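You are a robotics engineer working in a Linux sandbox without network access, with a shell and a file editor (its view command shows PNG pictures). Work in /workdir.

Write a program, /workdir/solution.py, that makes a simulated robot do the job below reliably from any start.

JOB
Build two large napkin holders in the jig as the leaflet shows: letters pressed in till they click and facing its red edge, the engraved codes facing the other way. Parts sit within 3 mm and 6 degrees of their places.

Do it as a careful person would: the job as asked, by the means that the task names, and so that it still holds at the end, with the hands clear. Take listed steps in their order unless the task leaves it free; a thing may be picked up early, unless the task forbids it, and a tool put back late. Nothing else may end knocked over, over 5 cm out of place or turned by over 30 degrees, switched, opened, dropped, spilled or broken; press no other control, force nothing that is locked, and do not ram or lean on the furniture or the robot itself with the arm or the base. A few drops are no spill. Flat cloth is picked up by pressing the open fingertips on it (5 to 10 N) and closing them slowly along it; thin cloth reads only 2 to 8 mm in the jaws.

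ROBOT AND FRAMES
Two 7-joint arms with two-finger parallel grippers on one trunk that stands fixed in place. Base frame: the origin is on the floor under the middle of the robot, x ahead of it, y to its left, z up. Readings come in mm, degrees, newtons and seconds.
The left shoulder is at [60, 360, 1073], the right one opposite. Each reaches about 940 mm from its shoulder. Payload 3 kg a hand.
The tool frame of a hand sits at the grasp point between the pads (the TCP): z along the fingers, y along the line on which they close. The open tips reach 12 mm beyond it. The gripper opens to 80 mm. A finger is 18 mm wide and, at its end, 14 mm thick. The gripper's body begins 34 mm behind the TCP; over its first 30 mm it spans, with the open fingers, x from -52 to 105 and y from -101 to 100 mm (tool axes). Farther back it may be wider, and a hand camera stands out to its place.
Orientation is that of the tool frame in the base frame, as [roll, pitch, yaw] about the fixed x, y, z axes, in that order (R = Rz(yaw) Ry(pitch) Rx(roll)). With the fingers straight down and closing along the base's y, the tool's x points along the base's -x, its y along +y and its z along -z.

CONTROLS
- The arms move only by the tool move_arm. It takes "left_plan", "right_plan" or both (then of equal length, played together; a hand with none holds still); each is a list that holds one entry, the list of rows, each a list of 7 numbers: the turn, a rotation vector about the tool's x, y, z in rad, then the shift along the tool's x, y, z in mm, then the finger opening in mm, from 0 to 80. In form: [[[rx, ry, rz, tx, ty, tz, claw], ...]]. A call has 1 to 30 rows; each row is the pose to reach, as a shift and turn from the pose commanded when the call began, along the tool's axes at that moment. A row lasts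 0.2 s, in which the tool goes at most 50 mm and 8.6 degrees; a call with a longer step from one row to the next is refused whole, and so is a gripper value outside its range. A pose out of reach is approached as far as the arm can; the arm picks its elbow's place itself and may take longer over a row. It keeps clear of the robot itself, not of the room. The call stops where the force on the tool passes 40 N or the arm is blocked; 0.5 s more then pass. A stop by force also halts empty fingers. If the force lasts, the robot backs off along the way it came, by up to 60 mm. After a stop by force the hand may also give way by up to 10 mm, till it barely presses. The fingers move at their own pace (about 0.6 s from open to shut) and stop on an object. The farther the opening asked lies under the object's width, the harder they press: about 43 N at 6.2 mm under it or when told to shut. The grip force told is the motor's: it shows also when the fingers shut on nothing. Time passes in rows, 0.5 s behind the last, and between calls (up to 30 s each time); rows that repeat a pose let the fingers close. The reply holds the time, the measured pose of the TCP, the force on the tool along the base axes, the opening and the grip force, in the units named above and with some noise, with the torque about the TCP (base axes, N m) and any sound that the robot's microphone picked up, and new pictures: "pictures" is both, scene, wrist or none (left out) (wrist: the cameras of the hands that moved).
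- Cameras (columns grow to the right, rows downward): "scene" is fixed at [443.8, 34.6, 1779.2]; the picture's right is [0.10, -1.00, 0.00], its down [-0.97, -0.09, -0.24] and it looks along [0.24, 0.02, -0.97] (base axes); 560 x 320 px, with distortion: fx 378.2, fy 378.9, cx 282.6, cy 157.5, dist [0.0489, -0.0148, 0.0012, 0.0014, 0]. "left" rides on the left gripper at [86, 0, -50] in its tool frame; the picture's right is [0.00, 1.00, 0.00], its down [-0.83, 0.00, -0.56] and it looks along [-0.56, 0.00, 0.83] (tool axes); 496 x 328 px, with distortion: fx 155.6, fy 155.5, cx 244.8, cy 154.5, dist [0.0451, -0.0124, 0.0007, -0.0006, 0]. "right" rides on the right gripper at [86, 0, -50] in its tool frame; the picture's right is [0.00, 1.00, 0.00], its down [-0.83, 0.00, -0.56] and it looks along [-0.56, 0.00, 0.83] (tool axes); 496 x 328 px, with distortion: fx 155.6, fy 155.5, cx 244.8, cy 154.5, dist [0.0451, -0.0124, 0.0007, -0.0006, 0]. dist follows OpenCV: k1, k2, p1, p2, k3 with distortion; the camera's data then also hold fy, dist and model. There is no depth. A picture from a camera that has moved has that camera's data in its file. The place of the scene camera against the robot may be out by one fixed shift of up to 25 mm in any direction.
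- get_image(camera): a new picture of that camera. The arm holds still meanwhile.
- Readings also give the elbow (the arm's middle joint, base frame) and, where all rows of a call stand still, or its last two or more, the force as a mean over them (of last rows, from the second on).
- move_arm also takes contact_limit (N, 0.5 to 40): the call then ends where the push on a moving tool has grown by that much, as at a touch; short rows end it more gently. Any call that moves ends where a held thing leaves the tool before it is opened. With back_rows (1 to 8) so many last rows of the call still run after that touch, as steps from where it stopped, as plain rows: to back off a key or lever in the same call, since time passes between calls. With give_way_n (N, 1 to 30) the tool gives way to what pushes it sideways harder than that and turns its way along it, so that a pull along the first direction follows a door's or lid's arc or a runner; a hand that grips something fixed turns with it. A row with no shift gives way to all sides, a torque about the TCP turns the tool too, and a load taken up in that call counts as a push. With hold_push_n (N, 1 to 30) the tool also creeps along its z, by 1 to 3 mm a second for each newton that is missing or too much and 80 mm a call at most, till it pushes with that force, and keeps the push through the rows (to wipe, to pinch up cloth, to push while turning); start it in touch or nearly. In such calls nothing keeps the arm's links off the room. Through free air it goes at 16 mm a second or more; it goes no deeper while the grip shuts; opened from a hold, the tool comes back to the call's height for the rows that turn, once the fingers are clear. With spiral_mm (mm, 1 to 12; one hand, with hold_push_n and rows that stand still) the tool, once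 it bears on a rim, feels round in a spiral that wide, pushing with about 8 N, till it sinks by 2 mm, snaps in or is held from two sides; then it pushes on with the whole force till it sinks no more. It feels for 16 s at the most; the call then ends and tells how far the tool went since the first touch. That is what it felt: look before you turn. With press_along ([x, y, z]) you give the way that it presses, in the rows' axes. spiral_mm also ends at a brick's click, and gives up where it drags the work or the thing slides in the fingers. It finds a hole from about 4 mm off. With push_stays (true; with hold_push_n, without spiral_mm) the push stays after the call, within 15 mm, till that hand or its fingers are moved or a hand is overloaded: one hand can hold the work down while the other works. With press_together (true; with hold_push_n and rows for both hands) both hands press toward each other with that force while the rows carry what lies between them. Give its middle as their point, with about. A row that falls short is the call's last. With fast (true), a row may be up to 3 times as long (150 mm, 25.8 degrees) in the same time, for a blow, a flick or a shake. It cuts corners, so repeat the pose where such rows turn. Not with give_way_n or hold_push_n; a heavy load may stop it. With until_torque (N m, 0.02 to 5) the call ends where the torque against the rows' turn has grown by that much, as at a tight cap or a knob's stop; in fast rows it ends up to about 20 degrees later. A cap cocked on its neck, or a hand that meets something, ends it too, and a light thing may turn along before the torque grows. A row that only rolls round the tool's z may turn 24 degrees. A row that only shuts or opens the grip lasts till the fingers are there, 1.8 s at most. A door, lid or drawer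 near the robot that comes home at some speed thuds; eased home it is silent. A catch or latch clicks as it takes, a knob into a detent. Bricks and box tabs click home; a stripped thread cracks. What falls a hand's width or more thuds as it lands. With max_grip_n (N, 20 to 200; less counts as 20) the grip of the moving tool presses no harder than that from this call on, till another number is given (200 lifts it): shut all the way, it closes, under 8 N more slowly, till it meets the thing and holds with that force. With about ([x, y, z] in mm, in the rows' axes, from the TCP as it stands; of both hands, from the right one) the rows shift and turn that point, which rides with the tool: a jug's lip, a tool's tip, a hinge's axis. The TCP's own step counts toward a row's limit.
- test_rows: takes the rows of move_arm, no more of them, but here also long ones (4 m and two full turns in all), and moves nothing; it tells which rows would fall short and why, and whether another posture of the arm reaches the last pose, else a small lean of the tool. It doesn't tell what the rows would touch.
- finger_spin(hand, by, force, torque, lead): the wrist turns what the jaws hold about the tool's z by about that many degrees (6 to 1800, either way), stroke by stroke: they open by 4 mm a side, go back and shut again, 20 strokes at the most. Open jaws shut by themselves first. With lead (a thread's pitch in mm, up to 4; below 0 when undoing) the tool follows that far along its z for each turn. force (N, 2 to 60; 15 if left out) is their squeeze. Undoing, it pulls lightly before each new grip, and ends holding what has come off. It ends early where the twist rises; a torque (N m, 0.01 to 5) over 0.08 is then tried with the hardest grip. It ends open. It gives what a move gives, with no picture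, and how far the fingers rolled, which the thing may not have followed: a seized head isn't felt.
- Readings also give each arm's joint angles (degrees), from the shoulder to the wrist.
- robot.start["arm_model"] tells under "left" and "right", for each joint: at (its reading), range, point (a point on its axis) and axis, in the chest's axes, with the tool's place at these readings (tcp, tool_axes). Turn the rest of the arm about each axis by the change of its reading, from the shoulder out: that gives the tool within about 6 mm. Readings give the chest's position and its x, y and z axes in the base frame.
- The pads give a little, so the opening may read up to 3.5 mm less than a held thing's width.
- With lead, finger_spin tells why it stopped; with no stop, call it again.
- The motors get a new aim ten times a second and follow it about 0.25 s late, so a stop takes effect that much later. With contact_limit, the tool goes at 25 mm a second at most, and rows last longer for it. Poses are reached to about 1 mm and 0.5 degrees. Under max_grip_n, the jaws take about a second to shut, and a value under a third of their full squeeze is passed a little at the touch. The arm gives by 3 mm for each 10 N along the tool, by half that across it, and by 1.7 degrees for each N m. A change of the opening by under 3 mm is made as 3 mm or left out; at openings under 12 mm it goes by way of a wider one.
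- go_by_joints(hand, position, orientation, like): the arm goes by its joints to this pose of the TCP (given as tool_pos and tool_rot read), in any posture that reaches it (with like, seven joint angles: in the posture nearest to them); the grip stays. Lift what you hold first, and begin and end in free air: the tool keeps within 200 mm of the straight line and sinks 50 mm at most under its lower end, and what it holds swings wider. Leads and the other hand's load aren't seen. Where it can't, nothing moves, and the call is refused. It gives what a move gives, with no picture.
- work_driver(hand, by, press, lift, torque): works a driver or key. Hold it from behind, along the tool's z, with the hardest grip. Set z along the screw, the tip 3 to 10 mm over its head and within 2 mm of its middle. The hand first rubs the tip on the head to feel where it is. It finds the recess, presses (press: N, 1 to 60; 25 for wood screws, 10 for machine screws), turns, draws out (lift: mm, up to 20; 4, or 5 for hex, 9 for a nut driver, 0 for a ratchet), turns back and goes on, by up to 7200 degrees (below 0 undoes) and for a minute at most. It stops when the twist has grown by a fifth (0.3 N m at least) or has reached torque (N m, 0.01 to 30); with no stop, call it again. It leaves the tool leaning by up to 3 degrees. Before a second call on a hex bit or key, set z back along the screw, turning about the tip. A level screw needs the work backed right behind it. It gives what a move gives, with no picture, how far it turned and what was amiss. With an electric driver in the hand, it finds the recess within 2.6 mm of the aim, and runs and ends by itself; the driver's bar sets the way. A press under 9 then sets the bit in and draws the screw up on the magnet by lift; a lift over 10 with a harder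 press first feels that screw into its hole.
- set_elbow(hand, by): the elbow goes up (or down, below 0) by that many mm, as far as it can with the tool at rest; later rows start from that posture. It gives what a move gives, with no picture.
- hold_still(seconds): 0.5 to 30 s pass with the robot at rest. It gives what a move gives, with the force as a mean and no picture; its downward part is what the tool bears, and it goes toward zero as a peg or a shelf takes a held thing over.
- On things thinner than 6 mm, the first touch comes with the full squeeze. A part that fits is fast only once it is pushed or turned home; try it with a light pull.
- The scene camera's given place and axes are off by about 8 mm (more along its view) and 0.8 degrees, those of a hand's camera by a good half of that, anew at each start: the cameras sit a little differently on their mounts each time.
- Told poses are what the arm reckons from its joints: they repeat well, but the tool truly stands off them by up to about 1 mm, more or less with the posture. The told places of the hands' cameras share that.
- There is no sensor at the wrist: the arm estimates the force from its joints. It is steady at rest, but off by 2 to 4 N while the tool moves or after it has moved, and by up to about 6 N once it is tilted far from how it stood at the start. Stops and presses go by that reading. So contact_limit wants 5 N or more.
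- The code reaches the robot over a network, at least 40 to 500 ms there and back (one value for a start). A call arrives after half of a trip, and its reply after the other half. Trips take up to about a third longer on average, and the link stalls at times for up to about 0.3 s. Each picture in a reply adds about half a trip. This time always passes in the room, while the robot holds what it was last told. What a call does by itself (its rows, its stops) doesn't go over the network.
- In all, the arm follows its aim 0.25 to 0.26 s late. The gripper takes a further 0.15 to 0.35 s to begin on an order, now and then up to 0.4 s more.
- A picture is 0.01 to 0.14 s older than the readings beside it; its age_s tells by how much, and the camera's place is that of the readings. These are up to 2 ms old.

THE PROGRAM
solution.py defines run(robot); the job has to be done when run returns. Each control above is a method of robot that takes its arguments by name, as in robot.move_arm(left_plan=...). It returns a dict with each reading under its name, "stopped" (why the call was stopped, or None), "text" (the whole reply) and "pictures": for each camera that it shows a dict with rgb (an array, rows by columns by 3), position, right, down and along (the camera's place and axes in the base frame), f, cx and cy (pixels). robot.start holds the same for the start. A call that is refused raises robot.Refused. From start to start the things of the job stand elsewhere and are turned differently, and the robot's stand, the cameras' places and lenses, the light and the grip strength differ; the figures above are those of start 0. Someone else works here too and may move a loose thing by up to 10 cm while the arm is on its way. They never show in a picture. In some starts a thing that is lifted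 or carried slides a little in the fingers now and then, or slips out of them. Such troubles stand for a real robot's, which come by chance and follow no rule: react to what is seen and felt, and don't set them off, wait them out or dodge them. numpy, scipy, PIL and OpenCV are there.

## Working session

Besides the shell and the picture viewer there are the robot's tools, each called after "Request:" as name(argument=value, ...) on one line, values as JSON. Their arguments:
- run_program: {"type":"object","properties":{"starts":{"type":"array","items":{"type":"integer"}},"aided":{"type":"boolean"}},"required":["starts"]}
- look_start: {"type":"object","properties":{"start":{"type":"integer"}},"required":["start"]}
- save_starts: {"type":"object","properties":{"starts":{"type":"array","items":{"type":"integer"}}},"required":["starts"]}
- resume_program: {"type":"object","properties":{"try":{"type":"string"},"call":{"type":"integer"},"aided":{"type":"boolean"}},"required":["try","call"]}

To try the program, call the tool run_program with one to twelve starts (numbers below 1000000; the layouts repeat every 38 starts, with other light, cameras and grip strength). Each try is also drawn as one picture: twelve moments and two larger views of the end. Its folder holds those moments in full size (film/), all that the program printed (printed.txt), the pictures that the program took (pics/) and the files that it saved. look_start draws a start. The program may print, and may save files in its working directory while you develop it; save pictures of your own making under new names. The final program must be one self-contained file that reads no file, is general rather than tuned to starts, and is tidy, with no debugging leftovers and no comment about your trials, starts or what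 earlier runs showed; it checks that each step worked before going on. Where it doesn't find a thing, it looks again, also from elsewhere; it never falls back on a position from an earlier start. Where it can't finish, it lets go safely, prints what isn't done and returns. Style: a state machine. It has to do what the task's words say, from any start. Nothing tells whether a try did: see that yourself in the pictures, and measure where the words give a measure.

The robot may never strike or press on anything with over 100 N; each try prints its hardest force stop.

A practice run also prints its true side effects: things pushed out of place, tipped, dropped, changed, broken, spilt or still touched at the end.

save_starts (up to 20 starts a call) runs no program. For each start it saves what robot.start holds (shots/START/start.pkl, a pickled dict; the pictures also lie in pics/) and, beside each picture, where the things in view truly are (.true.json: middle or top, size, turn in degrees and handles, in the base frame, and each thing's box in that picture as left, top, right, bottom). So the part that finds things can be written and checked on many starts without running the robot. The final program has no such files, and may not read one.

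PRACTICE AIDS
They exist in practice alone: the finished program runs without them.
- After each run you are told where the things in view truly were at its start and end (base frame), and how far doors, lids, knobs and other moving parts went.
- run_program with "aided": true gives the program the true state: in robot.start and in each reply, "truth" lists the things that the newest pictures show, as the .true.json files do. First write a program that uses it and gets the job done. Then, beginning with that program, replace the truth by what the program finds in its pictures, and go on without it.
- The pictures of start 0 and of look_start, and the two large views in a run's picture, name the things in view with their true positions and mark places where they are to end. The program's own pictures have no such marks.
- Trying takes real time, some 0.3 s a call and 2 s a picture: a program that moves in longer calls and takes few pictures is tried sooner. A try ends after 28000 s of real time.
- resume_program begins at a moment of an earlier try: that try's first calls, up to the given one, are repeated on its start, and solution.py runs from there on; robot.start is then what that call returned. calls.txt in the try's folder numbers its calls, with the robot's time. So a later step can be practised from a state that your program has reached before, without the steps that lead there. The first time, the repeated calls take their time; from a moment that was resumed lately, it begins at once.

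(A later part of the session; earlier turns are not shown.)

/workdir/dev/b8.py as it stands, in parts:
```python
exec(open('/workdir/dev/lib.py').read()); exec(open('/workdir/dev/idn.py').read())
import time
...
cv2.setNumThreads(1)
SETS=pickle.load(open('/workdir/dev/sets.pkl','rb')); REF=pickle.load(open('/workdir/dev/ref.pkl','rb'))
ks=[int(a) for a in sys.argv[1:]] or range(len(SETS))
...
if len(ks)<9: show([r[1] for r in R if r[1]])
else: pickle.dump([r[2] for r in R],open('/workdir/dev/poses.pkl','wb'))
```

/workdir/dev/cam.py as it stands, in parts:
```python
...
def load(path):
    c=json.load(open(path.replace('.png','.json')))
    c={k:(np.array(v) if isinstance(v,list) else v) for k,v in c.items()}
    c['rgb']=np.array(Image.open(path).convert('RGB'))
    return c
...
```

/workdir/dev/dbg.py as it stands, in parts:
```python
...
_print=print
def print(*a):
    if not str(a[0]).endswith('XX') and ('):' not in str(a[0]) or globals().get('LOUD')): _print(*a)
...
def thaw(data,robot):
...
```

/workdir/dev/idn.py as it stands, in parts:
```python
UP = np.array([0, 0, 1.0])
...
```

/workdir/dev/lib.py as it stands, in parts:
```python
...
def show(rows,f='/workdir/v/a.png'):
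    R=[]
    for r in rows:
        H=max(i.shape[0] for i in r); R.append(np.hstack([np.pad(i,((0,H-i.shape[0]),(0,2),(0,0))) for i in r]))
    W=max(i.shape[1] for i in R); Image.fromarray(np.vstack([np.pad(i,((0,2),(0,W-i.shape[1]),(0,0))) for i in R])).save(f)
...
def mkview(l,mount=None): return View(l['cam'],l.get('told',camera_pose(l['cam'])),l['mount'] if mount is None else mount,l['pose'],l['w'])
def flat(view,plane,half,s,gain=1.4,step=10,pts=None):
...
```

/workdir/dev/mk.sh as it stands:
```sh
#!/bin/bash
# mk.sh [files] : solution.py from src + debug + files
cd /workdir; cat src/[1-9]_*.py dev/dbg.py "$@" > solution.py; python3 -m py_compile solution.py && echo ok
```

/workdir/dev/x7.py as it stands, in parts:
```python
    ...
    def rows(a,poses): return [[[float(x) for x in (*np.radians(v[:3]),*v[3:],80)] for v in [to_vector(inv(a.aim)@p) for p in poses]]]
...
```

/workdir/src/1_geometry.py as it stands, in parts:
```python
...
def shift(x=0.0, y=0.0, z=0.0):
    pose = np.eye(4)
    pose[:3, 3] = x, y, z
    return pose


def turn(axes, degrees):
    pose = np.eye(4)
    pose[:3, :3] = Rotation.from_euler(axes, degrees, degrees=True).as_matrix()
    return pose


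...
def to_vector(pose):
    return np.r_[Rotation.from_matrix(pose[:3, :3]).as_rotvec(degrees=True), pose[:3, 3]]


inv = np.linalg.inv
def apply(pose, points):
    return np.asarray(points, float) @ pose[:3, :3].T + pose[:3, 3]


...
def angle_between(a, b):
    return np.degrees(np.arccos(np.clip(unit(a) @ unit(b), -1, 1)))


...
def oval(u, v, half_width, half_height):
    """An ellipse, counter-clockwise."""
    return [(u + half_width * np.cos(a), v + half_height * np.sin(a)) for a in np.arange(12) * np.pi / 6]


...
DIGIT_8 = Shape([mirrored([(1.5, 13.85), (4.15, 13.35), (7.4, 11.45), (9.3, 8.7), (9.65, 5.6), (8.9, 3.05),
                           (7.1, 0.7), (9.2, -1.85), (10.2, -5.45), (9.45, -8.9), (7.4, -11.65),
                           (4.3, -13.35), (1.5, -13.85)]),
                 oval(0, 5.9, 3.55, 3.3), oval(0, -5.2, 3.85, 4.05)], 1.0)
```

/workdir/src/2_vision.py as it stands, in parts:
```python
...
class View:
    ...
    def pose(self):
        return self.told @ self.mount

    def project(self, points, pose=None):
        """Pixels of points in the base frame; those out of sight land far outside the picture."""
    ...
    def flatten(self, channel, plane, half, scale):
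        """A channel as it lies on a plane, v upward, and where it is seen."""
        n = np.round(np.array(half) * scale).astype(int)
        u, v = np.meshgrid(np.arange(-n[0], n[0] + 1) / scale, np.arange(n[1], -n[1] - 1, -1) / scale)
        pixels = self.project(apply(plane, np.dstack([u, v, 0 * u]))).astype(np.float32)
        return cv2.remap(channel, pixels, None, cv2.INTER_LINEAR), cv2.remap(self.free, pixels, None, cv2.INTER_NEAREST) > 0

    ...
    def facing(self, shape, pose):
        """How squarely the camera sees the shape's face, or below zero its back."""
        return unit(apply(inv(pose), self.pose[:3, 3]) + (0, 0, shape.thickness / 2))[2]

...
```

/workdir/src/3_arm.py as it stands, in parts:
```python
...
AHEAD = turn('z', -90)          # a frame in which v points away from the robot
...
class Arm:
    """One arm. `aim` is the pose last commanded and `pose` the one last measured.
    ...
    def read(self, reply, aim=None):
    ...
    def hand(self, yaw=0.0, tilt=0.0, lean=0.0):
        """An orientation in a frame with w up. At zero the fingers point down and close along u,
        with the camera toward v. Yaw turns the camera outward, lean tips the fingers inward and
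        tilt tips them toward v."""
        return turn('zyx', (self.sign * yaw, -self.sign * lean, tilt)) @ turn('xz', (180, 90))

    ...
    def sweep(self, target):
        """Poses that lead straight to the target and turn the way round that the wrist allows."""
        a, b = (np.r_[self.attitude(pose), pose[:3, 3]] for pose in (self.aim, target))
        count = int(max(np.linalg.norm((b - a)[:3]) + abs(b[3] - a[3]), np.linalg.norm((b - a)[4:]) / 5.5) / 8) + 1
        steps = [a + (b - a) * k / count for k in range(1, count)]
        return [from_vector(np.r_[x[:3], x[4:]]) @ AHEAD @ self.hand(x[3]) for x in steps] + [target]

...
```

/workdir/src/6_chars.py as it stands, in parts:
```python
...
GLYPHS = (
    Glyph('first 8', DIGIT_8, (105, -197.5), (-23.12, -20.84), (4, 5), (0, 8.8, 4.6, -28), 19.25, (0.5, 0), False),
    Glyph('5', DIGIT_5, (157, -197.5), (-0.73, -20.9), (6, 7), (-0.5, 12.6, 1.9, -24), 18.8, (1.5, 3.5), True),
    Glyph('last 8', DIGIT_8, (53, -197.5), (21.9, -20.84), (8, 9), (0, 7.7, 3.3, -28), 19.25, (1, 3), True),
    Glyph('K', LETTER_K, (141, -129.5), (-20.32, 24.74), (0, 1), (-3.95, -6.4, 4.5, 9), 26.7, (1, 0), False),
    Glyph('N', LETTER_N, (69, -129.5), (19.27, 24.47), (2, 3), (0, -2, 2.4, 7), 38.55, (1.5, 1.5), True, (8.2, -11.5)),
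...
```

```bash
cd /workdir; cat > dev/c5.py <<'E'
exec(open('/workdir/dev/lib.py').read()); exec(open('/workdir/dev/idn.py').read())
SETS=pickle.load(open('/workdir/dev/sets.pkl','rb')); REF=pickle.load(open('/workdir/dev/ref.pkl','rb')); P=pickle.load(open('/workdir/dev/poses.pkl','rb'))
pins=GLYPHS[0].pins; rows=[]
for k in (2,7,8,12,14,19,24,37,38,39,40):
    s=SETS[k]; t=s['truth']; pose=P[k]; tilt=angle_between(pose[:3,2],UP); tt=180 if k==14 else t['tilt']
    if (tt!=90 and abs(tilt-tt)>20) or k==2: pose=pose@DIGIT_8.flip
    out=[]; row=[]
    for p in (pose,pose@DIGIT_8.flip):
        o=[]
        for l in s['closes']:
            v=mkview(l); rgb=cv2.GaussianBlur(v.rgb,(0,0),0.5)/REF[s['run']][l['side']]+0.01
            red,green,blue=np.moveaxis(rgb,2,0); warm=np.log(red/green)
            f=np.clip(warm,0,0.3)*np.clip((green-0.15)/0.15,0,1)
            pts=np.array([[(u+a,w+b,c-h) for a,b in oval(0,0,.6,.6)[::3] for h in (1.5,2.5,3.5)] for u,w,c in pins]).reshape(-1,3)
            def S(q): px=v.project(apply(p,q)); return map_coordinates(f,[px[:,1],px[:,0]],order=1)
            o.append('%.2f(%.1f)'%((S(pts)-S(pts*(-1,1,1))).mean(),v.facing(DIGIT_8,p)))
            if p is pose:
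                row.append(cv2.resize((np.clip(v.flatten(f,p@shift(0,0,-5.5*(v.facing(DIGIT_8,p)<0)),(16,20),4)[0]/0.3,0,1)*255).astype(np.uint8),None,fx=1,fy=1)[...,None].repeat(3,2))
        out.append(' '.join(o))
    print(k,tt,'true:',out[0],'| wrong:',out[1]); rows.append(row)
show([sum(rows[k:k+3],[]) for k in range(0,len(rows),3)])
E
python3 dev/c5.py
```

```text
2 90 true: 0.11(-0.0) 0.13(-0.5) 0.03(0.2) 0.13(-0.3) | wrong: -0.00(0.0) 0.02(0.5) 0.04(-0.2) -0.02(0.3)
7 136 true: 0.07(-0.7) 0.12(-0.5) 0.06(-1.0) 0.07(-0.5) | wrong: 0.03(0.7) 0.06(0.5) 0.00(1.0) -0.08(0.5)
8 33 true: 0.03(0.3) 0.08(-0.1) 0.02(0.3) 0.07(-0.0) | wrong: -0.05(-0.3) -0.02(0.1) -0.04(-0.3) -0.02(0.0)
12 180 true: 0.04(-1.0) 0.10(-0.8) 0.06(-0.9) 0.12(-0.8) | wrong: -0.08(1.0) 0.08(0.8) -0.04(0.9) -0.02(0.8)
14 180 true: 0.08(-1.0) 0.07(-0.9) 0.10(-0.7) 0.04(-0.9) | wrong: -0.03(1.0) 0.05(0.9) 0.03(0.7) -0.00(0.9)
19 147 true: 0.08(-0.8) 0.12(-0.5) 0.12(-0.5) 0.04(-1.0) | wrong: -0.01(0.8) 0.05(0.5) -0.07(0.5) -0.05(1.0)
24 0 true: -0.00(1.0) -0.08(0.8) 0.08(0.8) 0.04(0.8) | wrong: 0.00(-1.0) 0.00(-0.8) -0.02(-0.8) 0.01(-0.8)
37 90 true: 0.01(-0.9) -0.01(-0.9) -0.00(-0.9) -0.01(-0.9) | wrong: 0.01(0.9) 0.01(0.9) -0.00(0.9) -0.01(0.9)
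38 24 true: 0.00(0.9) -0.09(0.8) -0.05(0.8) 0.04(0.7) | wrong: 0.01(-0.9) 0.01(-0.8) -0.03(-0.8) -0.06(-0.7)
39 90 true: -0.00(-0.1) 0.13(-0.1) 0.03(-0.6) 0.07(-0.2) | wrong: 0.00(0.1) 0.00(0.1) -0.03(0.6) -0.00(0.2)
40 180 true: 0.09(-1.0) 0.03(-0.7) 0.03(-0.6) 0.08(-1.0) | wrong: -0.03(1.0) -0.00(0.7) -0.01(0.6) -0.02(1.0)
```

View /workdir/v/a.png

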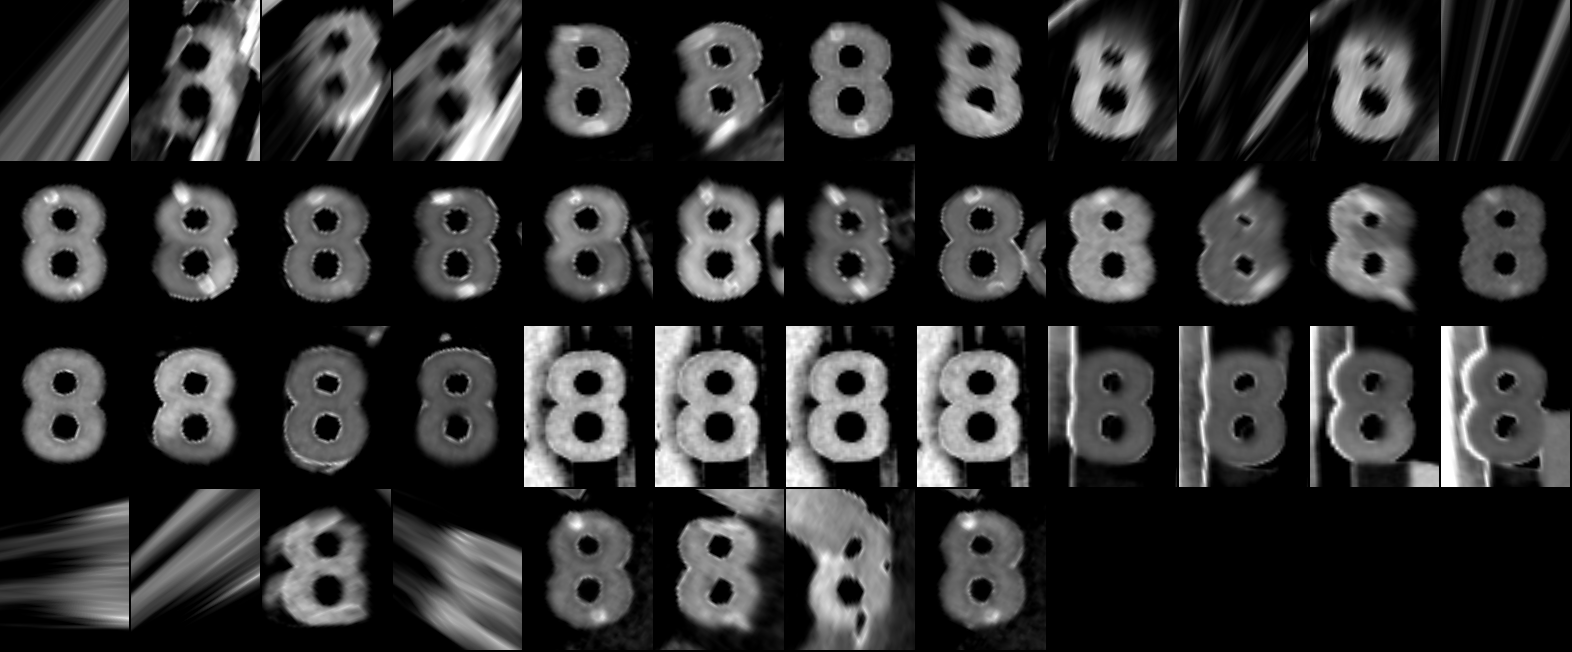

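```bash
cd /workdir; grep -l test_rows dev/*.py | head; grep -rh -i "would\|reach" runs/0[0-3]*/printed.txt | cut -c1-420 | sort | uniq -c | sort -rn | head -12; grep -n "test_rows" -A6 dev/base.py | head -40; cat dev/clear.py | head -40
```

```text
dev/dbg.py
dev/x7.py
      9     raise Failed(f'the {self.side} arm did not get to its pose ({self.stopped or "out of reach"})')
      3 <run_path>.Failed: the right arm did not get to its pose (out of reach)
      2 <run_path>.Failed: the left arm did not get to its pose (out of reach)
      1 left hand out of reach, approached as far as the arm can: row 1 (row 1: the arm is stretched; short by 38.0 mm and 0.0 degrees)
      1 [184,8] FAILED the left arm did not get to its pose (out of reach)
      1 MOVE FAILED target [ 681.21  -14.6   960.    180.     48.   -109.95] at [ 671.1  -12.9  958.6 -168.4   46.3  -98.1] q [  -5.1   51.8   37.    71.8 -164.2  -32.7  103.8] right hand out of reach, approached as far as the arm can: row 1 (row 1: joint 5, 6 at its end (1 is at the shoulder); short by 3.0 mm and 2.0 degrees)
exec(open('/workdir/dev/lib.py').read())
from scipy.spatial import cKDTree, ConvexHull
def surf(corners,step=4.0):
    corners=np.array(corners,float); h=ConvexHull(corners); out=[]
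    for s in h.simplices:
        a,b,c=corners[s]; n=int(max(np.linalg.norm(b-a),np.linalg.norm(c-a),np.linalg.norm(c-b))/step)+1
        i,j=np.mgrid[:n+1,:n+1]; m=i+j<=n; out.append(a+np.outer(i[m]/n,b-a)+np.outer(j[m]/n,c-a))
    p=np.vstack(out); _,k=np.unique(np.round(p/step*1.2),axis=0,return_index=True); return np.vstack([p[k],corners])
def bx(x,y,z): return [(a,b,c) for a in x for b in y for c in z]
def fingers(o):
    P=[]
    for s in (-1,1):
        P.append(surf(bx((-9,9),(s*o/2,s*(o/2+14)),(-9,12)),2))
        P.append(surf(bx((-9.5,9.5),(s*(o/2+7),s*(o/2+14)),(-9,))+bx((-12,12),(s*(o/2+12),s*(o/2+31)),(-36,)),3))
    return np.vstack(P)
BODY=surf(bx((-20,20),(-101,101),(-34,))+bx((-31,31),(-101,101),(-100,-107)))
BLOCK=surf(bx((-52,-29),(-17,17),(-44,-81)))
CAM=np.vstack([surf([(x,y,z) for x,z in ((94,-49),(111,-70),(94,-83),(77,-62)) for y in (-12,12)]),surf(bx((25,90),(-6,6),(-62,-78)))])
LINK=surf([(43*np.cos(a),43*np.sin(a),z) for a in np.arange(16)*np.pi/8 for z in (-107,-260)],6)
PARTS=dict(body=BODY,block=BLOCK,cam=CAM,link=LINK)
def hand(o): return np.vstack([fingers(o),BODY,BLOCK,CAM,LINK])
def boxdist(p,lo,hi):
    d=np.maximum(np.array(lo)-p,p-np.array(hi)); return np.where((d<0).all(1),d.max(1),np.linalg.norm(np.maximum(d,0),axis=1)).min()
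class FakeRobot:
    start=pickle.load(open('/workdir/shots/36/start.pkl','rb'))
L,R=Arm(FakeRobot,'left'),Arm(FakeRobot,'right')
LAYOUTS=[(505,-45),(505,-95),(505,105),(505,5),(555,-45),(555,-95),(555,105),(555,5),(555,55),(605,-45),(605,-95),(605,105),(605,5),(605,55),(655,-45),(655,5),(655,55)]
SEATS=dict(K=(-20.32,24.74),N=(19.27,24.47),f=(-0.73,-20.9),l=(-23.12,-20.84),r=(21.9,-20.84))
def tipgrip(arm,u,v,d,t): return by_corner(shift(u,v,-d)@arm.hand(0,t),1 if t<0 else -1) if t else shift(u,v,-d)@arm.hand(0,0)@shift(0,0,-12)
```

```bash
cd /workdir; cat dev/x7.py | head -30; cat dev/ed.py; cat > dev/y1.py <<'E'

def main(robot):
    arm=Arm(robot,'left')
    for tgt in (shift(600,200,800)@AHEAD@arm.hand(0,30), shift(600,200,800)@AHEAD@arm.hand(200,-40,30), shift(900,0,800)@AHEAD@arm.hand(90,0,0),shift(600,200,800)@AHEAD@arm.hand(-40,50,0)):
        poses=arm.sweep(tgt); poses=poses[::3]+[tgt]
        rows=[[float(x) for x in (*np.radians(v[:3]),*v[3:],80)] for v in [to_vector(inv(arm.aim)@p) for p in poses]]
        t=time.time(); r=robot.test_rows(left_plan=[rows]); _print(len(rows),{k:v for k,v in r.items() if k!='pictures'},time.time()-t)
E
dev/mk.sh dev/y1.py
```

```text
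def main(robot):
    L,R=Arm(robot,'left'),Arm(robot,'right')
    for a in (L,R): a.park(); a.grip(80)
    jig=survey(L)
    def rows(a,poses): return [[[float(x) for x in (*np.radians(v[:3]),*v[3:],80)] for v in [to_vector(inv(a.aim)@p) for p in poses]]]
    for poses in ([raised(L.aim,-50)],[raised(L.aim,-50),shift(900)@L.aim,L.aim],[L.aim@turn('z',a) for a in (60,120,170)]):
        r=robot.r.test_rows(left_plan=rows(L,poses)); print({k:v for k,v in r.items() if not k.startswith(('left_','right_','chest'))})
    for a in (L,R):
        k=Kit(a,R if a is L else L,jig); k.foot=raised(k.pocket,9); k.plate=k.slot(-SLOT_V)
        for c in (CHARACTERS[0],CHARACTERS[2],CHARACTERS[3],CHARACTERS[4]):
            k.held=inv(a.pinch(*c.pinch))
            a.travel(raised(k.place(*c.tray,TRAY_TOP),30)@inv(k.held),830); q0=a.joints
            W=[k.place(100,-160,w)@turn('z',a.sign*h)@a.hand(0,t) for w,h,t in ((52,35,15),(57,35,60))]
            t=robot.t
            a.move(*W,k.presented(c,70)); q1=a.joints; t=robot.t-t
            a.move(k.presented(c,40)); 
            a.move(k.presented(c,70),*W[::-1]); 
            print(a.side,c.name,q0.round(),q1.round(),a.joints.round(),'%.1f'%t)
        a.park()
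        # inward
        for yaw in (-30,0,45,90,135,180,210):
            a.travel(k.place(60,-140,200)@a.hand(yaw,0,0))
            try: a.sweep(k.place(20,-140,190)@a.hand(yaw,0,90)); print('in',yaw,a.joints.round())
            except Failed as e: print('in',yaw,'FAIL',a.joints.round())
            a.sweep(k.place(60,-140,200)@a.hand(yaw,0,0))
        a.park()
def sub(f,a,b):
    f='/workdir/src/'+[x for x in __import__('os').listdir('/workdir/src') if x.startswith(str(f))][0] if isinstance(f,int) else f
    s=open(f).read(); assert s.count(a)==1,(f,a[:60],s.count(a)); open(f,'w').write(s.replace(a,b))
def between(f,a,z,b):
    """replace from a up to (not including) z"""
    f='/workdir/src/'+[x for x in __import__('os').listdir('/workdir/src') if x.startswith(str(f))][0]
    s=open(f).read(); assert s.count(a)==1,(f,a[:60],s.count(a)); i=s.index(a); j=s.index(z,i+len(a)) if z else len(s); open(f,'w').write(s[:i]+b+s[j:])
ok
```

Request:
run_program(starts=[3], aided=true)

```text
start 3: the program ran to its end; ended at 1 s after 4 calls; force stops 0; side effects: none; picture: runs/076_start3/film.png
truly, at the start (base frame, mm): large slotted foot middle [605.0, 370.0, 758.0], turned -90.0 degrees; large engraved plate middle [695.0, 370.0, 804.0], turned -90.0 degrees; large drilled plate middle [828.0, 370.0, 797.0], turned -90.0 degrees; large slotted foot middle [605.0, -260.0, 758.0], turned -90.0 degrees; large engraved plate middle [695.0, -260.0, 804.0], turned -90.0 degrees; large drilled plate middle [827.0, -260.0, 797.0], turned -90.0 degrees; large letter k middle [676.0, 196.0, 755.0], turned -90.0 degrees; large letter n middle [676.0, 124.0, 755.0], turned -90.0 degrees; large digit eight middle [608.0, 160.0, 755.0], turned -90.0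 degrees; large digit five middle [608.0, 212.0, 755.0], turned -90.0 degrees; large digit eight middle [608.0, 108.0, 755.0], turned -90.0 degrees; large letter k middle [676.0, -86.0, 755.0], turned -90.0 degrees; large letter n middle [676.0, -14.0, 755.0], turned -90.0 degrees; large digit eight middle [608.0, 2.0, 755.0], turned -90.0 degrees; large digit five middle [608.0, -102.0, 755.0], turned -90.0 degrees; large digit eight middle [608.0, -50.0, 755.0], turned -90.0 degrees
truly, at the end (base frame, mm): large slotted foot middle [605.0, 370.0, 758.0], turned -90.0 degrees; large engraved plate middle [695.0, 370.0, 804.0], turned -90.0 degrees; large drilled plate middle [828.0, 370.0, 797.0], turned -90.0 degrees; large slotted foot middle [605.0, -260.0, 758.0], turned -90.0 degrees; large engraved plate middle [695.0, -260.0, 804.0], turned -90.0 degrees; large drilled plate middle [827.0, -260.0, 797.0], turned -90.0 degrees; large letter k middle [676.0, 196.0, 755.0], turned -90.0 degrees; large letter n middle [676.0, 124.0, 755.0], turned -90.0 degrees; large digit eight middle [608.0, 160.0, 755.0], turned -90.0 degrees; large digit five middle [608.0, 212.0, 755.0], turned -90.0 degrees; large digit eight middle [608.0, 108.0, 755.0], turned -90.0 degrees; large letter k middle [676.0, -86.0, 755.0], turned -90.0 degrees; large letter n middle [676.0, -14.0, 755.0], turned -90.0 degrees; large digit eight middle [608.0, 2.0, 755.0], turned -90.0 degrees; large digit five middle [608.0, -102.0, 755.0], turned -90.0 degrees; large digit eight middle [608.0, -50.0, 755.0], turned -90.0 degrees
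760.0]}]} 0.3055088520050049
13 {'stopped': None, 'text': 'every row is in reach', 'every row is in reach': '', 'truth': [{'name': 'large slotted foot', 'centre': [605.0, 370.0, 758.0], 'size': [150.0, 58.0, 9.0], 'yaw': -90.0, 'tilt': 0, 'foot_top_z': [754.0, 763.0]}, {'name': 'large engraved plate', 'centre': [695.0, 370.0, 804.0], 'size': [150.0, 112.0, 6.0], 'yaw': -90.0, 'tilt': 90, 'foot_top_z': [748.0, 860.0]}, {'name': 'large drilled plate', 'centre': [828.0, 370.0, 797.0], 'size': [150.0, 112.0, 6.0], 'yaw': -90.0, 'tilt': 0, 'foot_top_z': [794.0, 799.0]}, {'name': 'large slotted foot', 'centre': [605.0, -260.0, 758.0], 'size': [150.0, 58.0, 9.0], 'yaw': -90.0, 'tilt': 0, 'foot_top_z': [754.0, 763.0]}, {'name': 'large engraved plate', 'centre': [695.0, -260.0, 804.0], 'size': [150.0, 112.0, 6.0], 'yaw': -90.0, 'tilt': 90, 'foot_top_z': [748.0, 860.0]}, {'name': 'large drilled plate', 'centre': [827.0, -260.0, 797.0], 'size': [150.0, 112.0, 6.0], 'yaw': -90.0, 'tilt': 0, 'foot_top_z': [794.0, 799.0]}, {'name': 'large letter k', 'centre': [676.0, 196.0, 755.0], 'size': [34.0, 52.0, 10.0], 'yaw': -90.0, 'tilt': 0, 'foot_top_z': [750.0, 761.0]}, {'name': 'large letter n', 'centre': [676.0, 124.0, 755.0], 'size': [39.0, 52.0, 10.0], 'yaw': -90.0, 'tilt': 0, 'foot_top_z': [750.0, 760.0]}, {'name': 'large digit eight', 'centre': [608.0, 160.0, 755.0], 'size': [20.0, 28.0, 10.0], 'yaw': -90.0, 'tilt': 0, 'foot_top_z': [750.0, 760.0]}, {'name': 'large digit five', 'centre': [608.0, 212.0, 755.0], 'size': [20.0, 27.0, 10.0], 'yaw': -90.0, 'tilt': 0, 'foot_top_z': [750.0, 760.0]}, {'name': 'large digit eight', 'centre': [608.0, 108.0, 755.0], 'size': [20.0, 28.0, 10.0], 'yaw': -90.0, 'tilt': 0, 'foot_top_z': [750.0, 760.0]}, {'name': 'large letter k', 'centre': [676.0, -86.0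, 755.0], 'size': [34.0, 52.0, 10.0], 'yaw': -90.0, 'tilt': 0, 'foot_top_z': [750.0, 761.0]}, {'name': 'large letter n', 'centre': [676.0, -14.0, 755.0], 'size': [39.0, 52.0, 10.0], 'yaw': -90.0, 'tilt': 0, 'foot_top_z': [750.0, 760.0]}, {'name': 'large digit eight', 'centre': [608.0, 2.0, 755.0], 'size': [20.0, 28.0, 10.0], 'yaw': -90.0, 'tilt': 0, 'foot_top_z': [750.0, 760.0]}, {'name': 'large digit five', 'centre': [608.0, -102.0, 755.0], 'size': [20.0, 27.0, 10.0], 'yaw': -90.0, 'tilt': 0, 'foot_top_z': [750.0, 760.0]}, {'name': 'large digit eight', 'centre': [608.0, -50.0, 755.0], 'size': [20.0, 28.0, 10.0], 'yaw': -90.0, 'tilt': 0, 'foot_top_z': [750.0, 760.0]}]} 0.1400294303894043
```

```bash
cd /workdir; sed 's/.truth.*}\]} / /' runs/076_start3/printed.txt | cut -c1-900
```

```text
10 {'stopped': None, 'text': 'every row is in reach', 'every row is in reach': '',  0.1681516170501709
5 {'stopped': None, 'text': 'every row is in reach', 'every row is in reach': '',  0.10480546951293945
5 {'stopped': None, 'text': 'left hand would fall short: row 4, 5 (row 4: the arm is stretched; short by 45.0 mm and 9.0 degrees; no clear posture reaches the last pose from here)', 'left hand would fall short': 'row 4, 5 (row 4: the arm is stretched; short by 45.0 mm and 9.0 degrees; no clear posture reaches the last pose from here)',  0.3055088520050049
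13 {'stopped': None, 'text': 'every row is in reach', 'every row is in reach': '',  0.1400294303894043
```

```bash
cd /workdir; cat > dev/c6.py <<'E'
exec(open('/workdir/dev/lib.py').read())
SETS=pickle.load(open('/workdir/dev/sets.pkl','rb')); rows=[]
for k,ci in ((39,0),(12,0),(36,4)):
    s=SETS[k]; job=thaw(s['job'],None); kit=job.parts[s['part']].kit; c=kit.characters[ci]; u,v,_=np.subtract(*c.glyph.pins)
    rows.append([flat(mkview(l),c.rails@shift(0,0,-5.5)@turn('z',np.degrees(np.arctan2(v,u))-90),(18,36 if ci==4 else 20),7,3.0,5,pts=[(0,np.hypot(u,v)/2),(0,-np.hypot(u,v)/2)]) for l in s['closes']])
s=SETS[16]; job=thaw(s['job'],None); P=pickle.load(open('/workdir/dev/poses.pkl','rb'))[16]
rows=[rows[0][:3]+rows[1][:3],rows[2][:3]+[flat(mkview(s['closes'][k]),P,(80,60),2.4,1.3,20) for k in (1,2)]]
show(rows)
E
python3 dev/c6.py
```

```text
(no output)
```

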